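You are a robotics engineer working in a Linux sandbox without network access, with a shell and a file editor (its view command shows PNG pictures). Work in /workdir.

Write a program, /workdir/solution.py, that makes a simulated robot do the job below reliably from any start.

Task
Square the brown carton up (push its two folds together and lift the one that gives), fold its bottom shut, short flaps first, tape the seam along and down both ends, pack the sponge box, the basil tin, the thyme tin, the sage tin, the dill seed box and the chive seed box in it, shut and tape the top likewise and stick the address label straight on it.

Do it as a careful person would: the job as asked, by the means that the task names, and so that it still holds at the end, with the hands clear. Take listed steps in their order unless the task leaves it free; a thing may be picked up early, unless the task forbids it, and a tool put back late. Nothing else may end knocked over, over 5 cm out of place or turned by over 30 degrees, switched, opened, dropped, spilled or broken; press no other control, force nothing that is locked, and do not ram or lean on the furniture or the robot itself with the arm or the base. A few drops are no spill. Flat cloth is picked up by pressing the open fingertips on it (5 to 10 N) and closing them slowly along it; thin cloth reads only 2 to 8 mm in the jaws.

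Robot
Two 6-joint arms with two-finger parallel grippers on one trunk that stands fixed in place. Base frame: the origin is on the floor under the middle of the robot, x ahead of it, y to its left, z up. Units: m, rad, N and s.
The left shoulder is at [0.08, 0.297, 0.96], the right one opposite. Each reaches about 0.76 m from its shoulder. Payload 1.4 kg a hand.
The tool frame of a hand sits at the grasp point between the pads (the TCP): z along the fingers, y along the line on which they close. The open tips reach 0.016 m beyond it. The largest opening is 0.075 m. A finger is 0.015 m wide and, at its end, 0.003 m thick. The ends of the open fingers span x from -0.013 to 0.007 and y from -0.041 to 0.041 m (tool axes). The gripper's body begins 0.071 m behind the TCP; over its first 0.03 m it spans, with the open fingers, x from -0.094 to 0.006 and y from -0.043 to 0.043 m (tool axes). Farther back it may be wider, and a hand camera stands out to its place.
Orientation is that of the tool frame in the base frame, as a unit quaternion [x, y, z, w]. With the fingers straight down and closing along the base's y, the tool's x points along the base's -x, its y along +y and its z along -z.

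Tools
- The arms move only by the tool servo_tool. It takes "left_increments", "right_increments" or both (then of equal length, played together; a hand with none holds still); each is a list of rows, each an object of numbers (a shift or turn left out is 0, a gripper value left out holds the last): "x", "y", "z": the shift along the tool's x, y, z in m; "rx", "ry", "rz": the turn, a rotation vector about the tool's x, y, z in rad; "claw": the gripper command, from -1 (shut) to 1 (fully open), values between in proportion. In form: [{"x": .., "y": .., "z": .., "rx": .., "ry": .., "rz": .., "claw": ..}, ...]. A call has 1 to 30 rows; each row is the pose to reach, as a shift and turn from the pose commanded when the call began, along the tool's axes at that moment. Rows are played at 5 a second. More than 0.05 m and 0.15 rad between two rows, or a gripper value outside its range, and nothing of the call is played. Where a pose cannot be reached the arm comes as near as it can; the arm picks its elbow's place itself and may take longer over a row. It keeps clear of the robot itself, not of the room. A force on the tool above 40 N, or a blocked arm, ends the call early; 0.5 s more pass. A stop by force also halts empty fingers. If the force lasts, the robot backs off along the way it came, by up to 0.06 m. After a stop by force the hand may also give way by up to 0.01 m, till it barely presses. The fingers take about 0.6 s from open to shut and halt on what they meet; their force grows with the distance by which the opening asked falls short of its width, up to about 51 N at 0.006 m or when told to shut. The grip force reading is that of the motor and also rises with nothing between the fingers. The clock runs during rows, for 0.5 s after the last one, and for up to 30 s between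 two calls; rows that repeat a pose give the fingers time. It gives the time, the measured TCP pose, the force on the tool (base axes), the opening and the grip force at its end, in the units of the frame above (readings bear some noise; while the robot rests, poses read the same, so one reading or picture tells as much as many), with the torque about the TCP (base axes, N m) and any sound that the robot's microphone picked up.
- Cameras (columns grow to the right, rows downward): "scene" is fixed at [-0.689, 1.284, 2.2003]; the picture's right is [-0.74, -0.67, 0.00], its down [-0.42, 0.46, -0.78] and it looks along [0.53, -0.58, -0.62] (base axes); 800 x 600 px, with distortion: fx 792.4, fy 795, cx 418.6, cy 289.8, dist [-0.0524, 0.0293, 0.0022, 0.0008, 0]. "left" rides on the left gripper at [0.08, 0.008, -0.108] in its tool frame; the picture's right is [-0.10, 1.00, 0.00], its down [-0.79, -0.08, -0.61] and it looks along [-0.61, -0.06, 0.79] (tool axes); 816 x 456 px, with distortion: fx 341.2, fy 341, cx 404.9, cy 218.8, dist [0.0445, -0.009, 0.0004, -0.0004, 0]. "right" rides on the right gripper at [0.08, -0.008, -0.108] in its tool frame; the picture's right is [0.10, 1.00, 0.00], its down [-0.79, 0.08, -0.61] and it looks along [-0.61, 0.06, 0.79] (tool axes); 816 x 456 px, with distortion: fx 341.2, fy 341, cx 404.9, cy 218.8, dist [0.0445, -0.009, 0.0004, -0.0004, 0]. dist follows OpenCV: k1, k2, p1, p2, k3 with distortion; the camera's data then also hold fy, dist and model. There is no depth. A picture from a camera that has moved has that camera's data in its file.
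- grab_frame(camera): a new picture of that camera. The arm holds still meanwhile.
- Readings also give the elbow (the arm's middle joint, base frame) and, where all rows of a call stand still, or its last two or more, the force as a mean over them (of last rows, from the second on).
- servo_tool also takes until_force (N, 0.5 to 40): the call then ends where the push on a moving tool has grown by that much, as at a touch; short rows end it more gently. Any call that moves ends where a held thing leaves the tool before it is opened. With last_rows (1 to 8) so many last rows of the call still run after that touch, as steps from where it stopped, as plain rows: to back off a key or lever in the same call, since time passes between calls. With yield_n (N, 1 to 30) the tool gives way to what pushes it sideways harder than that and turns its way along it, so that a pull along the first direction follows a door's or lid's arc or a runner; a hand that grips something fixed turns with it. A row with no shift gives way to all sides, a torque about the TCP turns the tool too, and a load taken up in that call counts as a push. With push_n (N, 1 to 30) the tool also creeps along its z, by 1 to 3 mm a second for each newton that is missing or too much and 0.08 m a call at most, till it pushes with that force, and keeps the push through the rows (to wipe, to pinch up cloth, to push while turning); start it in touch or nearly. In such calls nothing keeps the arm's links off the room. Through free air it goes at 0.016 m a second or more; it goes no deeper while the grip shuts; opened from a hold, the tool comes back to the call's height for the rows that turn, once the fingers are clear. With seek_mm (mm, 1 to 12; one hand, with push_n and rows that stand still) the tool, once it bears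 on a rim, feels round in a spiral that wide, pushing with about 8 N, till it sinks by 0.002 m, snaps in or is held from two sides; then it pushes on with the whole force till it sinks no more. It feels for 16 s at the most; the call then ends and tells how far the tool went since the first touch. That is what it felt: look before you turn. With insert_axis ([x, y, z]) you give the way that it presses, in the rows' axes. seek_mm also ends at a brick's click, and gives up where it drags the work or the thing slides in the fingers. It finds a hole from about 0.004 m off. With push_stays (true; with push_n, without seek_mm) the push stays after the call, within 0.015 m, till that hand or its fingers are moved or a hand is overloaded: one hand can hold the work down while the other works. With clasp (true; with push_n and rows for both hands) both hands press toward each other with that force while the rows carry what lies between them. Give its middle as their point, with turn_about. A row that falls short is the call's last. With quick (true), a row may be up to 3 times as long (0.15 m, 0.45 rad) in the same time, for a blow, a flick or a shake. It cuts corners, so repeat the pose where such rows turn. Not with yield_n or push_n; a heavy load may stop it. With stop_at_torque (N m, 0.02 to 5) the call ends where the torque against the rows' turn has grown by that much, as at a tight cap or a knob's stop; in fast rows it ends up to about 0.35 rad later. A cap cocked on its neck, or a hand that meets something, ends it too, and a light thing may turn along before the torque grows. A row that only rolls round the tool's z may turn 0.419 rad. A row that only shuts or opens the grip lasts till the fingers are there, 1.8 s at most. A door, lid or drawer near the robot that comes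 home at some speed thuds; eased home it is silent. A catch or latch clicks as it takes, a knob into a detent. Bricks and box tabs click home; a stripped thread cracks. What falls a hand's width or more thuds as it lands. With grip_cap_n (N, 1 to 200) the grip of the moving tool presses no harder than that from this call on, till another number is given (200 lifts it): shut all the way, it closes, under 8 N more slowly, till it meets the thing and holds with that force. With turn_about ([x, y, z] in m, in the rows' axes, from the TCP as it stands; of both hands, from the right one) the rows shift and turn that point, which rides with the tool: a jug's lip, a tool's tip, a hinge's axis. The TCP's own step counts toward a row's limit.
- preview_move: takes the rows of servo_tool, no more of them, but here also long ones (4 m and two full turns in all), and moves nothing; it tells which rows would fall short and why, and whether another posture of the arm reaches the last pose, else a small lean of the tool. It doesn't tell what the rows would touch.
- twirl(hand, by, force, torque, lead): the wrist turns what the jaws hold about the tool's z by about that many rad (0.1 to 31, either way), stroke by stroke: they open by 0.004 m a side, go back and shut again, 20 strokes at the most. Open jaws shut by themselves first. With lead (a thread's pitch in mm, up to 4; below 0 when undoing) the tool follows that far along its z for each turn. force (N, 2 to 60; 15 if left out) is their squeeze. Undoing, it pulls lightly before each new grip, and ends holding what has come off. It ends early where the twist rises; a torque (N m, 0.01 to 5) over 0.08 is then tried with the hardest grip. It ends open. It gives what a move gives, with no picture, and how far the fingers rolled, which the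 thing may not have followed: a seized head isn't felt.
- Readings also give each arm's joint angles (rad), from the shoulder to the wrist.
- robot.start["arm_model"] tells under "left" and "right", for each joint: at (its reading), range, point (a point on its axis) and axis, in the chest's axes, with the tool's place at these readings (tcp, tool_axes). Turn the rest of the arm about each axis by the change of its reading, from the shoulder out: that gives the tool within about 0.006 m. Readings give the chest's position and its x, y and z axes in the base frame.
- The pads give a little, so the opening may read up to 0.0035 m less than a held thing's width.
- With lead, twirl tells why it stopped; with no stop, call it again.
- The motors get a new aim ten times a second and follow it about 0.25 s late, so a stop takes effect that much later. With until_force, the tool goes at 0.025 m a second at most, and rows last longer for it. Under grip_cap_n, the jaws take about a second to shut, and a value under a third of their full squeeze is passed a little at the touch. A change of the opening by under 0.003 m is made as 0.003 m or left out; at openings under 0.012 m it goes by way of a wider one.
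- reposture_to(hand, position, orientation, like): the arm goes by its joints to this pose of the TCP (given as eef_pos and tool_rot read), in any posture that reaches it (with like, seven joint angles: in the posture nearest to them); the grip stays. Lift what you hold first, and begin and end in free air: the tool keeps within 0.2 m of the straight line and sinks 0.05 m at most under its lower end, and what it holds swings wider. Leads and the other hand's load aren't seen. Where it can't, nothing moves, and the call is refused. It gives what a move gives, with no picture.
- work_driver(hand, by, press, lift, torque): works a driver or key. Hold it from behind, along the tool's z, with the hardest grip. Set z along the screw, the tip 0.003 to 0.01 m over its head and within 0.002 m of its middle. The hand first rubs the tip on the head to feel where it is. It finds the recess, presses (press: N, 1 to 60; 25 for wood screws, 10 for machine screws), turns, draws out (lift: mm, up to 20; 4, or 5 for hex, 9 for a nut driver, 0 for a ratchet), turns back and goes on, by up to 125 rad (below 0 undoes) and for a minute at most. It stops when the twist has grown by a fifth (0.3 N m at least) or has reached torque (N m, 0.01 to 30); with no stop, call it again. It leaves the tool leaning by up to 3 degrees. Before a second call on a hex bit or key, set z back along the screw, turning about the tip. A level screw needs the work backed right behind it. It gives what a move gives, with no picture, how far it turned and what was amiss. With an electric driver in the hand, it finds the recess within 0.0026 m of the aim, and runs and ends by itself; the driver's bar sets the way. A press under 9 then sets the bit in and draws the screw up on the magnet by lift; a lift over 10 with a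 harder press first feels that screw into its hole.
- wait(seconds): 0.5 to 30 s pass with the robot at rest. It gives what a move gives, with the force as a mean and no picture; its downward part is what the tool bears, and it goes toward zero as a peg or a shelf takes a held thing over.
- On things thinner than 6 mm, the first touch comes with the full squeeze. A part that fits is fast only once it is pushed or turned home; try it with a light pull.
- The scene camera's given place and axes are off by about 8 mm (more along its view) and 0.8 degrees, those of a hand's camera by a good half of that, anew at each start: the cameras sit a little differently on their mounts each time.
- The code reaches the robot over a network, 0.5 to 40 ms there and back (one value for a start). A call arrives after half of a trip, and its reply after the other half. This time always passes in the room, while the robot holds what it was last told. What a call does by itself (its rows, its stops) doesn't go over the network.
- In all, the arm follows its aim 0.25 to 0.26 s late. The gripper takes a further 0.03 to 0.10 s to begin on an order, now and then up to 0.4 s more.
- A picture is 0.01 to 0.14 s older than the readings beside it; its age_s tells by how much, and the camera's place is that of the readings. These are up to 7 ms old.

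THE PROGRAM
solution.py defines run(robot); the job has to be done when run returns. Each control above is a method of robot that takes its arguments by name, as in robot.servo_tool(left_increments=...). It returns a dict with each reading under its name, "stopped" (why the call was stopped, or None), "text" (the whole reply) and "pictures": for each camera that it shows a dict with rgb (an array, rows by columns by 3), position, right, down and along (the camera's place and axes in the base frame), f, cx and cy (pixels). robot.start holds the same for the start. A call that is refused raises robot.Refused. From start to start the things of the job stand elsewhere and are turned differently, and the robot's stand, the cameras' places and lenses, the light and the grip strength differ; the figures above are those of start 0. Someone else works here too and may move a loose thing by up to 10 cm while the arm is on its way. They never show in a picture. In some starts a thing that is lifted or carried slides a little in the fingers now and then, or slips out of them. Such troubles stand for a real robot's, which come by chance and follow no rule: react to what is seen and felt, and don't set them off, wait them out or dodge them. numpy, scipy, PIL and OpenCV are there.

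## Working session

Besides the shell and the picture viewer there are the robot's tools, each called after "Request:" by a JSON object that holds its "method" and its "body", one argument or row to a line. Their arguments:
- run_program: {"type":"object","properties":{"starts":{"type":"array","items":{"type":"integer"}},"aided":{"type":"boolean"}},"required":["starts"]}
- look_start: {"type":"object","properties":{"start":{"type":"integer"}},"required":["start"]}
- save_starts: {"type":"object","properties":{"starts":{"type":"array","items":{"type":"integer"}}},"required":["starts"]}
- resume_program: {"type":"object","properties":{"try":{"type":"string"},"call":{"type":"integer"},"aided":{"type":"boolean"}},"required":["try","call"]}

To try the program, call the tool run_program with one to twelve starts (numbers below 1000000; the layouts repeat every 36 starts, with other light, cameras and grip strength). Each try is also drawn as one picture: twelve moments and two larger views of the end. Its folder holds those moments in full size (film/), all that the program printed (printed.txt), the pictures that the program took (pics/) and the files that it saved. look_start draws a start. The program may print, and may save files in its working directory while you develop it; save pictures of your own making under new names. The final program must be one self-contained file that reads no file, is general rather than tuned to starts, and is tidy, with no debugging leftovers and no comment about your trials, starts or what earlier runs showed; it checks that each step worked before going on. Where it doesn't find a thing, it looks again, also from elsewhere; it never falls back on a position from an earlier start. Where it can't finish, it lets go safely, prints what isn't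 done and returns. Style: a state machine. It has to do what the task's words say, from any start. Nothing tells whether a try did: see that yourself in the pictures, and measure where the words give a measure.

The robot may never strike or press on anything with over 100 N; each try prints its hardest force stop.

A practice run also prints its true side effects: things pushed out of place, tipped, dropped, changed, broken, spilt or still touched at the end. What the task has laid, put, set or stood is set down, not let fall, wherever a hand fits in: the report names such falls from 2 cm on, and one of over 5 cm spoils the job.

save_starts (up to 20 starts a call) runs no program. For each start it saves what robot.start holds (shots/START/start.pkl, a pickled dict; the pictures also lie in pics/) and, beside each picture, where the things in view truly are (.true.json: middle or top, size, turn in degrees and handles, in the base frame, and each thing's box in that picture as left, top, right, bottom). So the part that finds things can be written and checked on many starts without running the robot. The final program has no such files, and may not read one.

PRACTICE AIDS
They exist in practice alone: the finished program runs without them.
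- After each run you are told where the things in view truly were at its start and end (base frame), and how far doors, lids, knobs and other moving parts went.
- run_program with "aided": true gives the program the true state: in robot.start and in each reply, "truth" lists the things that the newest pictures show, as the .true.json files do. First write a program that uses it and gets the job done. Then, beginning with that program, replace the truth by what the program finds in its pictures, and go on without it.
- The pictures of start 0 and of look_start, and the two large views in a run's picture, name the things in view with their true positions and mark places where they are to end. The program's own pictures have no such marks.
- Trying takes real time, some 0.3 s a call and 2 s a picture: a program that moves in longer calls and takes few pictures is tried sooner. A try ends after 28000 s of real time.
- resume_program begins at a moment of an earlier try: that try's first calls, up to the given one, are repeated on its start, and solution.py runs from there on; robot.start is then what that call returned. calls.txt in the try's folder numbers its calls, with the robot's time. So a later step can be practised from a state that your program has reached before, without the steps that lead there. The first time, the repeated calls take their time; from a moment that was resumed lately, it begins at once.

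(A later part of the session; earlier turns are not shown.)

```bash
cd /workdir; cat src/f_eyes.py src/g_touches.py dev2/over.py
```

```text
# ------------------------------------------------------------------ looking

# Where anything may be until the table has been seen.
UNSEEN = {'unseen things': (pose((0.65, 0, TABLE)), vec(0.42, 0.8, 0.1)),
          'unseen poster': (pose((0.8, 0.05, TABLE), Ry(rad(30))), vec(0.2, 0.42, 0.5)),
          'unseen wall': (pose((0.5, -0.68, 1.2)), vec(1, 0.2, 1))}
REST = {LEFT: pose((0.29, 0.46, 0.99), Rz(0.4) @ DOWN), RIGHT: pose((0.33, -0.33, 0.98), DOWN)}


class Eyes:
    """Takes the hands' cameras to where they can see a thing, and tells the bench where it is."""

    def __init__(self, rig, bench):
        self.rig, self.bench = rig, bench

    def snap(self, hand):
        rig = self.rig
        picture = rig.picture(hand)
        return View(picture, hand, rig.joints(hand), rig.errors[hand], rig.width(hand), rig.parts(OTHER[hand]))

    def vantage(self, hand, centre, distance, azimuth, elevation):
        """A free pose in which the hand's camera sees a point from about this far, this side and this high."""
        rig, back = self.rig, inv(camera_mount(hand))
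        other, now = rig.standing(OTHER[hand]), inverse(hand, rig.aim[hand])[0]
        changes = grid(rad(range(-75, 76, 15)), rad(range(-24, 25, 12)), (-0.15, 0, 0.15), rad(range(-75, 76, 25)))
        found = []
        for cost, (turn, rise, far, roll) in sorted(zip(norm(changes * (1, 1.3, 2, 0.4), axis=1), changes.tolist())):
            if found and cost > min(found)[0]:
                break
            R = Rz(azimuth + turn) @ Ry(-elevation - rise)
            T = pose(centre + R[:, 0] * distance * (1 + far), axes(-R[:, 0], R[:, 1]) @ Rz(roll) @ Rx(-0.15)) @ back
            q, margin = inverse(hand, rig.told(hand, T)) if inverse(hand, T)[1] > 0 else (None, 0)
            if margin > 0.06 and q[2] > STRETCHED and rig.clearance(hand, q, JAW, other=other) > 0.035:
                found.append((cost + 0.5 * norm((q - now) * LEVERS), len(found), T))
        return min(found)[2] if found else None

    def look(self, centre, distance, ways):
        """Pictures of a point by {hand: (azimuth, elevation)}, with the azimuth counted toward the hand's side."""
        for hand, (azimuth, elevation) in ways.items():
            T = self.vantage(hand, centre, distance, SIDE[hand] * rad(azimuth), rad(elevation))
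            if T is not None:
                self.rig.travel(hand, T, JAW, dwell=2)
        return [self.snap(hand) for hand in ways]

    def tour(self, hand, count):
        """Pictures of the leaflet behind the work, from postures as different as there is room for."""
        rig, postures, views = self.rig, [], []
        other, mount = rig.standing(OTHER[hand]), camera_mount(hand)
        while len(postures) < count:
            place = rig.random.uniform((0.3, -0.12, 0.88), (0.55, 0.4, 1.1)) * (1, SIDE[hand], 1)
            T = pose(place, rot(rig.random.normal(0, 0.5, 3)) @ Ry(-0.45) @ DOWN)
            (q, margin), C = inverse(hand, T), T @ mount
            if margin > 0.15 and unit((0.66, 0.05, 0.8) - C[:3, 3]) @ C[:3, 2] > 0.88 and rig.clearance(hand, q, other=other) > 0.05:
                postures.append(q)
        while postures:
            q = postures.pop(int(norm(postures - rig.joints(hand), axis=1).argmin()))
            with contextlib.suppress(Trouble):
                rig.travel(hand, forward(hand, q), dwell=2)
                views.append(self.snap(hand))
        return views

    def calibrate(self):
        """Look the table over with both hands and learn the arms' errors; gives the views of the table and the marks seen."""
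        rig, table, views = self.rig, [], []
        rig.obstacles.update(UNSEEN)
        rig.travel(RIGHT, REST[RIGHT])
        for hand, side in SIDE.items():
            for across, azimuth, elevation in ((0.37, 180, 65), (0.37, 235, 50), (0.2, 180, 55), (0.02, 180, 62), (0.02, 125, 55)):
                table += self.look(vec(0.47, across * side, TABLE), 0.4, {hand: (azimuth, elevation)})
            views += self.tour(hand, 18)
            rig.travel(hand, REST[hand])
        errors, marks, _ = adjust(table + views, find_tracks(table + views))
        rig.calibrate(errors)
        return table, views, marks
# ------------------------------------------------------------------ how the hands meet the things
# A touch is a tool pose and the force that its fingertip exerts, both in the carton's frame: x across
# the carton and away from the robot, y along it to the left, z up.


def fingertip(p, R, point=FINGERTIP):
    return pose(p, R) @ pose(-np.asarray(point))


def leaning(hand, lean, pitch=0.0):
    """Fingers down, with the wrist leaning out to the hand's own side."""
    return Ry(pitch) @ Rx(-SIDE[hand] * lean) @ DOWN


def on_flat(height, force=0.0):
    """Both hands on top of the flat carton."""
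    return {hand: (fingertip((-0.01, 0.09 * side - 0.015, 0.01 - 0.002 * side + height), leaning(hand, 0.6, -0.15)), -Z * force)
            for hand, side in SIDE.items()}


def at_folds(angle, force=0.0, gap=0.0, height=0.0):
    """The left hand stops one fold of the flat carton while the right one lifts the other by an angle.

    At first the fingers stand nearly upright and push level with the creases, or they would slip over the folds or wedge them shut."""
    stop = vec(-0.01, 0.112 + gap, 0.001)
    fold = vec(-0.01, -0.11 - gap - 0.152 * np.cos(angle), 0.152 * np.sin(max(angle, rad(2))) + 0.0017)
    push, seat = unit(stop - fold) * force, -Z * (2.5 + force / 5) * (height == 0)
    left, right = (np.interp(deg(angle), (25, 50), leans) for leans in ((0.3, 0.5), (0.15, 0.6)))
    return {LEFT: (fingertip(stop + Z * height, leaning(LEFT, left, -0.15)), seat - push),
            RIGHT: (fingertip(fold + Z * height, leaning(RIGHT, right, -0.15)), push)}


def rising(lying, goal, angle, lift=0.0):
    """The middle of the open tube on its way from lying to standing, with z toward its bottom flaps."""
    height = WALL * np.cos(angle) + (HEIGHT / 2 + FLAP) * np.sin(angle) + lift
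    return raised(blend(lying, goal, angle / (np.pi / 2)), height) @ pose(R=Ry(angle - np.pi / 2))


def on_flap(hand, slant, tilt=0.0, drop=0.0, depth=0.028):
    """The jaws round the edge of the tube's upper long flap, in the frame that rising gives."""
    side = SIDE[hand]
    R = axes((0, -side * np.sin(slant), -np.cos(slant)), (0, side * np.cos(slant), -np.sin(slant)))
    return pose((WALL - BOARD / 2, side * 0.04, HEIGHT / 2 + FLAP), Ry(tilt)) @ pose((drop, 0, -depth), R)


def flipping(hand, slant, lying, goal):
    """The poses that stand the tube up: lift the flap's edge with open jaws, then pinch it and turn it upright."""
    start, caged = rising(lying, goal, 0), rad(30)
    reach = [start @ on_flap(hand, slant, caged, depth=depth) for depth in (-0.035, 0.028)]
    tip = [rising(lying, goal, a) @ on_flap(hand, slant, caged - a, 0.02) for a in np.linspace(0, caged, 3)]
    pinch = rising(lying, goal, caged) @ on_flap(hand, slant, depth=0.02)
    turn = [rising(lying, goal, a, 0.025) @ on_flap(hand, slant, depth=0.02) for a in np.linspace(caged, np.pi / 2, 6)]
    return reach, tip, pinch, turn


def at_ends(gap=0.0, force=0.0, height=-0.022):
    """The closed fingertips on the two short walls."""
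    return {hand: (fingertip((0, side * (END + 0.003 + gap), height), leaning(hand, rad(30), 0.3 * side - 0.4)),
                   -Y * side * force) for hand, side in SIDE.items()}


def on_short_flaps(angle, force=0.0, gap=0.0):
    touches, lean = {}, rad(np.interp(deg(angle), (0, 90, 140, 160), (30, 15, 0, -4)))
    for hand, side in SIDE.items():
        out, along = vec(0, side * np.cos(angle), np.sin(angle)), vec(0, -side * np.sin(angle), np.cos(angle))
        radius = np.interp(deg(angle), (90, 170), (0.052, 0.044))
        p = vec(-0.032, side * (END - BOARD / 2), 0) + along * radius + out * (0.005 + gap)
        touches[hand] = fingertip(p, leaning(hand, lean)), -out * force
    return touches


def on_long_flap(hand, angle, radius, force=NO_FORCE, gap=0.0):
    """The left hand works the far flap and the right hand the near one; a force's x points inward."""
    side = SIDE[hand]
    out, along = vec(side * np.cos(angle), 0, np.sin(angle)), vec(-side * np.sin(angle), 0, np.cos(angle))
    p = vec(side * (WALL - BOARD / 2), 0, 0) + along * radius + out * (0.002 + gap)
    if hand == LEFT:
        R = leaning(hand, rad(45), -angle / 9)
    else:
        R = leaning(hand, rad(45), angle / 9 - rad(25)) @ Rz(-np.pi / 2)
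    return fingertip(p, R, (0.007, -side * 0.003, 0.016)), force * vec(-side, 1, 1)


def spreading(out, height=0.0, force=0.0):
    """The fingertips inside the long flaps and so far out beyond the walls, in line so that they don't turn the carton."""
    turns = {LEFT: leaning(LEFT, rad(50), rad(6)), RIGHT: leaning(RIGHT, rad(45), -rad(25)) @ Rz(-np.pi / 2)}
    return {hand: (fingertip((-side * (WALL - BOARD + out), 0, 0.06 + height), turns[hand], (0.007, -side * 0.003, 0.016)),
                   -X * side * force)
            for hand, side in SIDE.items()}


def astride(height=0.0, force=NO_FORCE):
    """The left hand's open fingers on both long flaps."""
    return {LEFT: (fingertip((0, 0.05, 0.004 + height), leaning(LEFT, rad(15)) @ Rz(np.pi / 2), (0.007, 0, 0.016)), force)}


def on_corner(height=0.0, force=0.0):
    """Both left fingertips, edge on so that they don't sink in, on the far corner of the top and out of the tape gun's way."""
    R = Rz(rad(50)) @ Ry(rad(64)) @ DOWN @ Rz(rad(178))
    return {LEFT: (fingertip((0.058, 0.055, 0.003 + height), R, (0.007, 0, 0.016)), -Z * force)}


def on_axle(x, z, pitch, gap=0.0, force=0.0):
    """The closed fingertips as an axle through the short walls, for the carton to swing on."""
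    return {hand: (fingertip((x - 0.004 * side, side * (END + 0.002 + gap), z), leaning(hand, rad(38), rad(pitch))),
                   force * vec(0, -side, 0.07)) for hand, side in SIDE.items()}


def on_seam(along, height, lean=0.0):
    """The tape gun with its roller so far along the seam and over the top, leaning forward by some degrees."""
    return pose((0, along, 0.003 + height), Rx(-rad(lean)) @ np.column_stack([-Z, -Y, -X])) @ pose(-ROLLER)


# The right tool in the gun's frame: for moving it about, and for taping with its nose down.
CARRYING_HOLDS = [pose((-0.068, -0.017, 0), Ry(-lean) @ DOWN) for lean in (0.55, 0.4, 0.25, 0.1)]
TAPING_HOLD = pose((-0.045, -0.017, 0), DOWN @ Rz(np.pi))


def bearing(G, hold, force=NO_FORCE):
    """The right hand's command for having the gun at G, with its roller exerting a force."""
    T, back = G @ hold, inv(hold)
    return pressing(RIGHT, T, GUN_WEIGHT, apply(back, GUN_CENTRE)) @ inv(T) @ pressing(RIGHT, T, force, apply(back, ROLLER))


def packing_lean(along):
    """The hand fits in the carton only if it leans the more, the farther along it reaches."""
    return rad(5) + 6.5 * along


def on_ware(ware, lean):
    return fingertip((0, 0, ware.size[2] / 2 - 0.015), Ry(-lean) @ np.diag([1.0, -1, -1]))


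def in_carton(ware, lean, across, along, height):
    """The left tool holding a ware so high over the carton's floor, in the floor's frame."""
    R = Rz(np.pi / 2) @ Rx(-8 * across) @ Ry(lean - packing_lean(along))
    return pose((across, along, height + ware.size[2] / 2), R) @ on_ware(ware, lean)


def shaft(floor):
    """The open carton's walls and flaps, as boxes."""
    sides = ((WALL - BOARD, END), (END - BOARD, WALL)) * 2
    return [(floor @ pose(R=Rz(k * np.pi / 2)) @ pose((inside + 0.03, 0, 0.085)), vec(0.03, span + 0.06, 0.085))
            for k, (inside, span) in enumerate(sides)]


def on_label(along=0.0, height=0.0):
    """The right jaws round the label's free end, pointing down along it, in the label's frame."""
    R = Ry(rad(40)) @ Rz(rad(-18)) @ np.column_stack([Y, Z, X])
    return fingertip((along - 0.045, 0, height), R, (-0.003, 0, 0.016))


def unrolling(slope, height=0.0):
    """The right hand holding the label taut at a slope in degrees, with its other end stuck where it belongs."""
    return raised(LABEL_PLACE, height) @ on_label(0.0897 - 0.087 * np.cos(rad(slope)), 0.0103 + 0.087 * np.sin(rad(slope)))


def smoothing(along, height=0.0, force=0.0):
    return {LEFT: (fingertip(apply(LABEL_PLACE, (along, 0, height)), leaning(LEFT, rad(30))), -Z * force)}


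# What the hands must be able to reach in each step.
SQUARING = [at_folds(0, gap=0.008), at_folds(rad(45))]
SQUARED = [at_folds(rad(75)), *({LEFT: (T, NO_FORCE)} for T in flipping(LEFT, rad(30), pose(), pose())[0])]
FOLDING_YAWS = (0, 10, 20)
FOLDING = [on_short_flaps(0, gap=0.02), on_short_flaps(rad(140)),
           {hand: on_long_flap(hand, 0, 0.061, gap=0.02) for hand in HANDS},
           {hand: on_long_flap(hand, 0, -0.015, gap=0.015) for hand in HANDS}]
TAPING = [on_seam(-0.15, -0.06), on_seam(-0.16, 0.03), on_seam(-0.11, 0.018), on_seam(0.03, 0.012, 26), on_seam(0.125, 0.012, 52),
          on_seam(0.125, -0.066, 33), on_seam(0.155, -0.04, 40), on_seam(0.15, 0.035, 45)]
# The axle's place and the hands' pitch in each quarter turn: up till the carton hangs aslant, back, down onto
# its far edge, and forward over that edge.
FIRST_QUARTER = [(-0.055, 0.125, -55), (-0.04, 0.197, 8), (-0.075, 0.197, 8), (-0.07, 0.181, 8), (-0.025, 0.173, 12),
                 (0.005, 0.158, 15), (0.015, 0.132, 15)]
SECOND_QUARTER = [(-0.045, WALL, -30), (-0.04, 0.14, 10), (-0.1, 0.14, 10), (-0.095, 0.121, 10), (-0.05, 0.12, 12),
                  (-0.02, 0.11, 15), (-0.01, 0.095, 15)]
TURNING = [on_axle(x, z + TABLE - BOTTOM_UP, pitch, 0.02) for x, z, pitch in FIRST_QUARTER[::2] + SECOND_QUARTER[::2]]
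PACKING = [{LEFT: (raised(in_carton(ware, 0, ware.across, ware.along, ware.base), TABLE + 0.008 - UPRIGHT), NO_FORCE)}
           for ware in WARES[:4]]
LABELLING = [{RIGHT: (unrolling(slope, height), NO_FORCE)} for slope, height in ((52, 0.05), (2, 0))] + [smoothing(-0.05)]
# The closed fingers push the first ware against the near wall.
MAKING_ROOM = [fingertip((across, 0.006, height), Rz(np.pi / 2) @ Rx(roll) @ Ry(-0.1) @ np.diag([1.0, -1, -1]))
               for across, height, roll in ((0.035, 0.06, -0.15), (0.035, 0.026, -0.15), (-0.014, 0.026, 0.05), (0, 0.07, 0))]


# ---- development overlay
import pickle,glob,time,os,sys,traceback
np.set_printoptions(precision=4, suppress=True, linewidth=200)
V=vec; SH=-1
class DevRig(Rig):
    keep=False
    def __init__(s,robot):
        s.truth={}; s.fresh={}; s.n=0; s.marks=[]; s.verbose=False; Rig.__init__(s,robot); s.note(robot.start); s.fake=type(robot).__name__=='Fake'
    def note(s,r):
        for t in r.get('truth') or []:
            s.truth[t['name']]=t
    def play(s,rows,*a,**k):
        where=[f for f in traceback.extract_stack() if f.name not in ('play','move','follow','work','travel','reach','grip','roll')][-1]
        m={h:min(s.margin(h,r[h]) for r in rows[::3]+rows[-1:]) for h in rows[0]}
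        for h in m:
            if m[h]<-0.03 and s.fake: print('  limit',h,round(m[h],2),where.name,where.lineno)
        if s.fake:
            for h in rows[0]:
                g=min((s.gap(h,r[h]) for r in rows[::2]+rows[-1:]),key=lambda x:x[1])
                if g[1]<2: print('  gap',h,g,where.name,where.lineno)
        try: Rig.play(s,rows,*a,**k)
        finally:
            s.note(s.reply); log(s,where)
        if 'left the tool' in (s.reply['stopped'] or ''): print('[slip',round(s.reply['clock']),where.name,end='] ')
        if s.reply.get('sound'): print('[sound',round(s.reply['clock']),s.reply['sound'],where.name,end='] ')
    def grip(s,h,opening,**k):
        Rig.grip(s,h,opening,**k); f=sys._getframe(1)
        if s.fake and opening==0 and f.f_code.co_name in ('take_gun','pick'):
            s.robot.w[h]=f.f_locals['ware'].size[1] if 'ware' in f.f_locals else 0.022; s.reply=s.robot.rep()
    def pic(s,c,tag=''):
        r=s.robot.grab_frame(camera=c); s.note(r); p=r['pictures'][c]
        if c in HANDS:
            C=s.at(c)@camera_mount(c,s.errors[c]); p=dict(p,position=C[:3,3],right=C[:3,0],down=C[:3,1],along=C[:3,2])
        p['hands']={h:(s.at(h),s.width(h)) for h in HANDS}; p['truth']=r.get('truth'); p['cam']=c; p['tag']=str(tag); s.n+=1; s.fresh={t['name']:t for t in r.get('truth') or []}
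        s.keep and pickle.dump(p,open('shot%02d.pkl'%s.n,'wb')); return p
    def picture(s,h):
        if s.fake: return dict(rgb=np.zeros((4,4,3),np.uint8),f=341,fy=341,cx=400,cy=220,dist=[0]*5)
        r=s.robot.grab_frame(camera=h); s.note(r); s.fresh={t['name']:t for t in r.get('truth') or []}; return r['pictures'][h]
    def gap(s,h,T,ignore=('carton','table','tray','gun','board')):
        sp=s.shape(h,inverse(h,T)[0]); d={n:s.gaps(sp,[b]).min() for n,b in s.obstacles.items() if not n.startswith(ignore) and not n.endswith(('tin','box'))}
        n=min(d,key=d.get); return n,round(d[n]*1e3)
def brief(truth):
    d={x['name']:x for x in truth or []}
    o=' '.join(n.replace('brown carton ','').replace(' flap','').replace(' bottom','B').replace(' top','T').replace(' wall','W').replace('front','f').replace('back','b').replace('left','l').replace('right','r')+'%.0f'%x['now'] for n,x in sorted(d.items()) if 'now' in x)
    for n in ('brown carton','green tape gun','address label'):
        c=d.get(n)
        if c: o+=f" |{n.split()[-1]} {c['centre']} {c['yaw']:.0f} {c['tilt']}"
    return o
def rolling(g):
    j=getattr(g,'job',None)
    if not j or j.hold is None or j.bench.carton.lie is Lie.TUBE: return ''
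    B=j.bench.carton.crease; G=inv(B)@g.at(RIGHT)@inv(j.hold); p=apply(G,ROLLER)-(0,0,0.003)
    return f" R{(p*1e3).round().astype(int).tolist()}L{deg(np.arctan2(-G[1,0],-G[2,0])):.0f}f{(B[:3,:3].T@g.force(RIGHT)).round().astype(int).tolist()}".replace('F','f') if norm(p)<0.2 else ''
def log(g,where):
    with open('log.txt','a') as f:
        r=g.reply; f.write(f"{r['clock']:.1f} {where.name}:{where.lineno} {brief(r.get('truth'))} "+' '.join(f"{h[0]}{(apply(g.at(h),FINGERTIP)*1e3).round().astype(int).tolist()}F{np.round(g.force(h)).astype(int).tolist()}w{g.width(h)*1e3:.0f}" for h in HANDS)+rolling(g)+(' STOP '+r['stopped'] if r['stopped'] else '')+''.join(re.findall(r'out of reach.*',r['text']))+'\n')
def lookat(h,eye,target,roll):
    f=unit(V(*target)-V(*eye)); return pose(eye,axes(f,np.cross(Z+1e-3*X,f))@Rz(roll))@inv(camera_mount(h))
def peek(g,h,eye,target,tag=''):
    other=g.standing(OTHER[h]); best=[]
    for a in np.arange(0,6.28,0.2):
        T=lookat(h,eye,target,a)@camera_mount(h)@pose(R=Rx(-0.3))@inv(camera_mount(h)); q,m=inverse(h,T)
        best.append((min(m-0.08,0)*3+min(g.clearance(h,q,other=other),0.04)*10-0.02*norm(q-inverse(h,g.aim[h])[0]),a,T))
    sc,a,T=max(best,key=lambda x:x[0]); g.travel(h,T); return g.pic(h,tag)
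def frozen(v): return dict(png=cv2.imencode('.png',v.rgb)[1],hand=v.hand,q=v.q,opening=v.opening,other_arm=v.other_arm,lens=v.lens,dist=v.dist,pose=v.pose)
def plain(c): return c and (c.place,c.lie.name,c.opening,c.flaps)
def record(eyes,kind,views,**k):
    g=eyes.rig
    if g.fake: return
    eyes.count=getattr(eyes,'count',0)+1; b=eyes.bench
    pickle.dump(dict(kind=kind,clock=g.reply['clock'],views=[frozen(v) for v in views],truth=g.truth,fresh=list(getattr(g,'fresh',{})),carton=plain(b.carton),gun=b.gun,station=b.station,at={h:g.at(h) for h in HANDS},errors=g.errors,**k),open('look%03d_%s.pkl'%(eyes.count,kind),'wb'))
class TruthEyes(Eyes):
    def round_carton(s,c):
        lo,hi=c.bounds; return s.look(apply(c.place,(lo+hi)/2),0.36,{h:(135+SIDE[h]*0.5*deg(yaw_of(c.place)),45) for h in HANDS})
    def find_label(s):
        L=s.bench.station@LABEL_ON_FEEDER
        if getattr(s,'stuck',0): return s.find_carton() and None
        v=s.look(L[:3,3],0.22,{RIGHT:(190,60)}); record(s,'label',v); s.stuck=1; return L
    def find_hanging_label(s,B):
        v=[s.snap(h) for h in HANDS]; record(s,'hanging',v,B=B); return pose()
    def fresh(s,name):
        if name not in s.rig.fresh: s.rig.pic('scene',name)
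        return s.rig.truth.get(name)
    def find_carton(s,*guesses):
        old=(guesses or [s.bench.carton])[0]
        s.bench.set_carton(old); views=s.round_carton(old)
        if s.rig.fake: s.bench.set_carton(old); print(' at',old.lie.name,old.place[:2,3].round(3),deg(yaw_of(old.place)).round()); return old
        s.fresh('brown carton'); t=s.rig.truth; c=t['brown carton']; now=lambda n,d=0: rad(t['brown carton '+n]['now']) if 'brown carton '+n in s.rig.fresh else d
        z,tilt=c['centre'][2],c['tilt']; opening=now('left wall',now('right wall',np.pi-now('back wall',np.pi-old.opening))); yaw=wrap(rad(c['yaw']+90),np.pi); P=standing_at(*c['centre'][:2],yaw)
        if tilt<20: new=Carton(P,Lie.TUBE,opening)
        elif tilt>160: new=Carton(P@pose((0,SH*0.0762*np.cos(opening),0)),Lie.ON_SIDE,opening)
        elif z>0.83: new=Carton(P@pose((0.0762,SH*0.0762*np.cos(opening),0)),Lie.BOTTOM_UP,opening,V(*[now(n+' bottom flap',d) for n,d in zip(('back','left','front','right'),old.flaps)]))
        else: new=Carton(P@pose((-0.0762,SH*0.0762*np.cos(opening),0)),Lie.UPRIGHT,opening,V(*[now(n+' top flap',d) for n,d in zip(('front','left','back','right'),old.flaps)]))
        if 0: print('  centre check',(apply(inv(new.place),(V(*c['centre'])+t['brown carton back wall']['centre'])/2)*1e3).round()[:2])
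        g=s.rig; g.verbose and print(' seen',new.lie.name,new.place[:2,3].round(3),deg(yaw_of(new.place)).round(),'off',(apply(inv(old.place),new.place[:3,3])*1e3).round()[:2],'open',deg(opening).round(),deg(new.flaps).round())
        s.bench.set_carton(new); record(s,'carton',views,guesses=[plain(c) for c in guesses or [old]]); return new
    def confirm_carton(s,hands): record(s,'confirm',[s.snap(h) for h in hands])
    def find_gun(s):
        if not s.rig.fake:
            v=[s.snap(RIGHT)]; t=s.fresh('green tape gun'); record(s,'gun',v)
            if t:
                G=standing_at(*t['centre'][:2],rad(t['yaw']),GUN_HEIGHT); 0 and print(' gun off',(apply(inv(s.bench.gun),G[:3,3])*1e3).round(),round(deg(apart(G,s.bench.gun)[1])),t['tilt']); s.bench.set_gun(G)
        return s.bench.gun
    def find_hold(s,H):
        if s.rig.fake: return H
        v=[s.snap(h) for h in HANDS]; t=s.fresh('green tape gun'); T=s.rig.at(RIGHT); record(s,'hold',v,hold=H)
        def res(x):
            G=T@inv(H)@pose((x[0],0,x[1]),Ry(x[2])); return np.r_[G[:3,3]-t['centre'],apply(G,(-0.093,-0.017,0))-t['handles'][0],0.06*(np.arccos(G[2,2])-rad(t['tilt']))]
        r=least_squares(res,np.zeros(3)); x=r.x; 0 and print('  hold',(x*(1e3,1e3,57.3)).round(1),'res',(r.fun*1e3).round(1))
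        return H if norm(r.fun)>0.02 else inv(pose((x[0],0,x[1]),Ry(x[2])))@H
    def find_ware(s,ware):
        if not s.rig.fake:
            v=[s.snap(LEFT)]; t=s.fresh(ware.name); record(s,'ware',v,ware=ware.name,guess=s.bench.wares[ware.name]); s.bench.set_ware(ware,standing_at(*t['centre'][:2],rad(t['yaw']+90*(ware.name[0]=='c')),t['centre'][2]))
        return s.bench.wares[ware.name]
def furnish(job,start):
    sys.path.insert(0,'/workdir/dev'); from lay import layout
    d=layout(start); b=job.bench; p=pickle.load(open('/workdir/dev/posters.pkl','rb'))[start]; b.set_poster(standing_at(*p))
    L=d.get('address label',dict(centre=[0.45,-0.5],yaw=-90)); b.set_station(standing_at(*L['centre'][:2],rad(L['yaw']+90),GUN_HEIGHT)@pose((0.005,0.137,0))); b.set_gun(b.station)
    W=[w for w in WARES if w.name in d]; A=V(*[w.on_tray for w in W]); P=V(*[d[w.name]['centre'][:2] for w in W]); a,q=A-A.mean(0),P-P.mean(0); yaw=np.arctan2((a[:,0]*q[:,1]-a[:,1]*q[:,0]).sum(),(a*q).sum())
    T=standing_at(*P.mean(0),yaw)@pose((*-A.mean(0),0)); b.set_tray(T)
    for w in WARES: t=d.get(w.name); b.set_ware(w,standing_at(*t['centre'][:2],rad(t['yaw']+90*(w.name[0]=='c')),t['centre'][2]) if t else T@pose((*w.on_tray,0.009+w.size[2]/2)))
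    c=d.get('brown carton',dict(centre={5:[0.5,0.19],17:[0.42,0.06]}.get(start),yaw=-90)); b.set_carton(Carton(standing_at(*c['centre'][:2],rad(c['yaw']+90))))
    lo,hi=b.carton.bounds; b.stands_on_table(b.carton.place@pose((lo+hi)/2),(hi-lo)/2)
def begin(robot,start=13):
    g=DevRig(robot); b=Bench(g); job=Job(g,b,TruthEyes(g,b)); job.state=State.SQUARE; g.job=job
    if g.fake: job.break_open=lambda *a:0
    if robot.start['clock']==0:
        t0=time.process_time()
        if g.fake: globals().update(find_tracks=lambda v:0,adjust=lambda v,t:(np.zeros((2,15)),0,0))
        table,views,marks=job.eyes.calibrate(); record(job.eyes,'survey',table+views,marks=marks); b.forget('unseen'); print('calibrated',round(g.reply['clock']),'cpu',round(time.process_time()-t0),'marks',np.shape(marks))
        if not g.fake: pickle.dump(g.errors,open(f'/workdir/dev2/err{start}.pkl','wb'))
    elif os.path.exists(f'/workdir/dev2/err{start}.pkl'): e=pickle.load(open(f'/workdir/dev2/err{start}.pkl','rb')); g.calibrate([e[h] for h in HANDS])
    else: g.calibrate(np.array(ERR[start]))
    furnish(job,start)
    g.fake and print('  park',apply(inv(b.station),apply(job.parking,(0.04,0.012,0)))[0].round(3),round(deg(yaw_of(inv(b.station)@job.parking))))
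    if robot.start['clock']>0:
        for f in sorted(glob.glob(f'/workdir/runs/*_start{start}/marks.pkl'),reverse=True):
            m=[x for x in pickle.load(open(f,'rb')) if abs(x['clock']-robot.start['clock'])<2.5 and np.allclose(x['pos'],robot.start['right_eef_pos'],atol=1e-2)]
            if m:
                m=min(m,key=lambda x:abs(x['clock']-robot.start['clock'])); g.aim={h:g.true(h,m['told'][h]) for h in HANDS}; g.truth={**m['truth'],**g.truth}; print(' resumed',f[14:17],m['tag']); g.loads=m['loads']
                if 'carton' in m:
                    b.set_carton(Carton(m['carton'][0],Lie[m['carton'][1]],*m['carton'][2:])); b.set_gun(m['gun']); job.hold=m['hold']; job.packed=[w for w in WARES if w.name in m['packed']]; job.state=State[m['state']]
                    for w in job.packed: b.forget(w.name)
                break
        else:
            f=sorted(glob.glob(f'/workdir/runs/*_start{start}/marks.pkl'))[-1]; m=[x for x in pickle.load(open(f,'rb')) if x['clock']<robot.start['clock']][-1]; g.truth={**m['truth'],**g.truth}
            b.set_carton(Carton(m['carton'][0],Lie[m['carton'][1]],*m['carton'][2:])); b.set_gun(m['gun']); job.packed=[w for w in WARES if w.name in m['packed']]; job.state=State[m['state']]
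            for w in job.packed: b.forget(w.name)
            print('no mark',robot.start['clock'],robot.start['right_eef_pos'],glob.glob(f'/workdir/runs/*_start{start}/marks.pkl')[:0])
    return job
def mark(job,tag):
    g=job.rig; c=job.bench.carton
    g.marks.append(pickle.loads(pickle.dumps(dict(tag=tag,clock=g.reply['clock'],pos=g.reply['right_eef_pos'],told={h:g.told(h,g.aim[h]) for h in HANDS},truth=g.truth,loads=g.loads,carton=(c.place,c.lie.name,c.opening,c.flaps),gun=job.bench.gun,hold=job.hold,packed=[w.name for w in job.packed],state=job.state.name)))); pickle.dump(g.marks,open('marks.pkl','wb')); print(tag,round(g.reply['clock']),end='; ',flush=True)
def drive(job,until,repeats=2):
    last=None; n=0
    for k in range(99):
        if job.state is not last: mark(job,job.state.name+str(k)); last=job.state; n=0
        job.attempt=int(np.ceil(n)); n+=1
        if job.state in until or n>repeats+{State.PACK:6,State.TURN:2,State.FOLD_SHORT:2}.get(job.state,1): return
        try: job.state=getattr(job,job.state.name.lower())()
        except Trouble as e:
            f=traceback.extract_tb(e.__traceback__); print('TROUBLE',round(job.rig.reply['clock']),e,[(x.name,x.lineno) for x in f[1:-2]]); job.recover(e); n-=0.5
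def which(robot):
    if robot.start['clock']>0: return int(open('/workdir/dev2/start').read())
    for k in range(20):
        s=pickle.load(open(f'/workdir/shots/{k}/start.pkl','rb'))
        if all(np.allclose(s[h+'_eef_pos'],robot.start[h+'_eef_pos'],atol=1e-3) for h in HANDS) and (type(robot).__name__=='Fake' or np.allclose(s['pictures']['scene']['position'],robot.start['pictures']['scene']['position'],atol=1e-3)): return k
```

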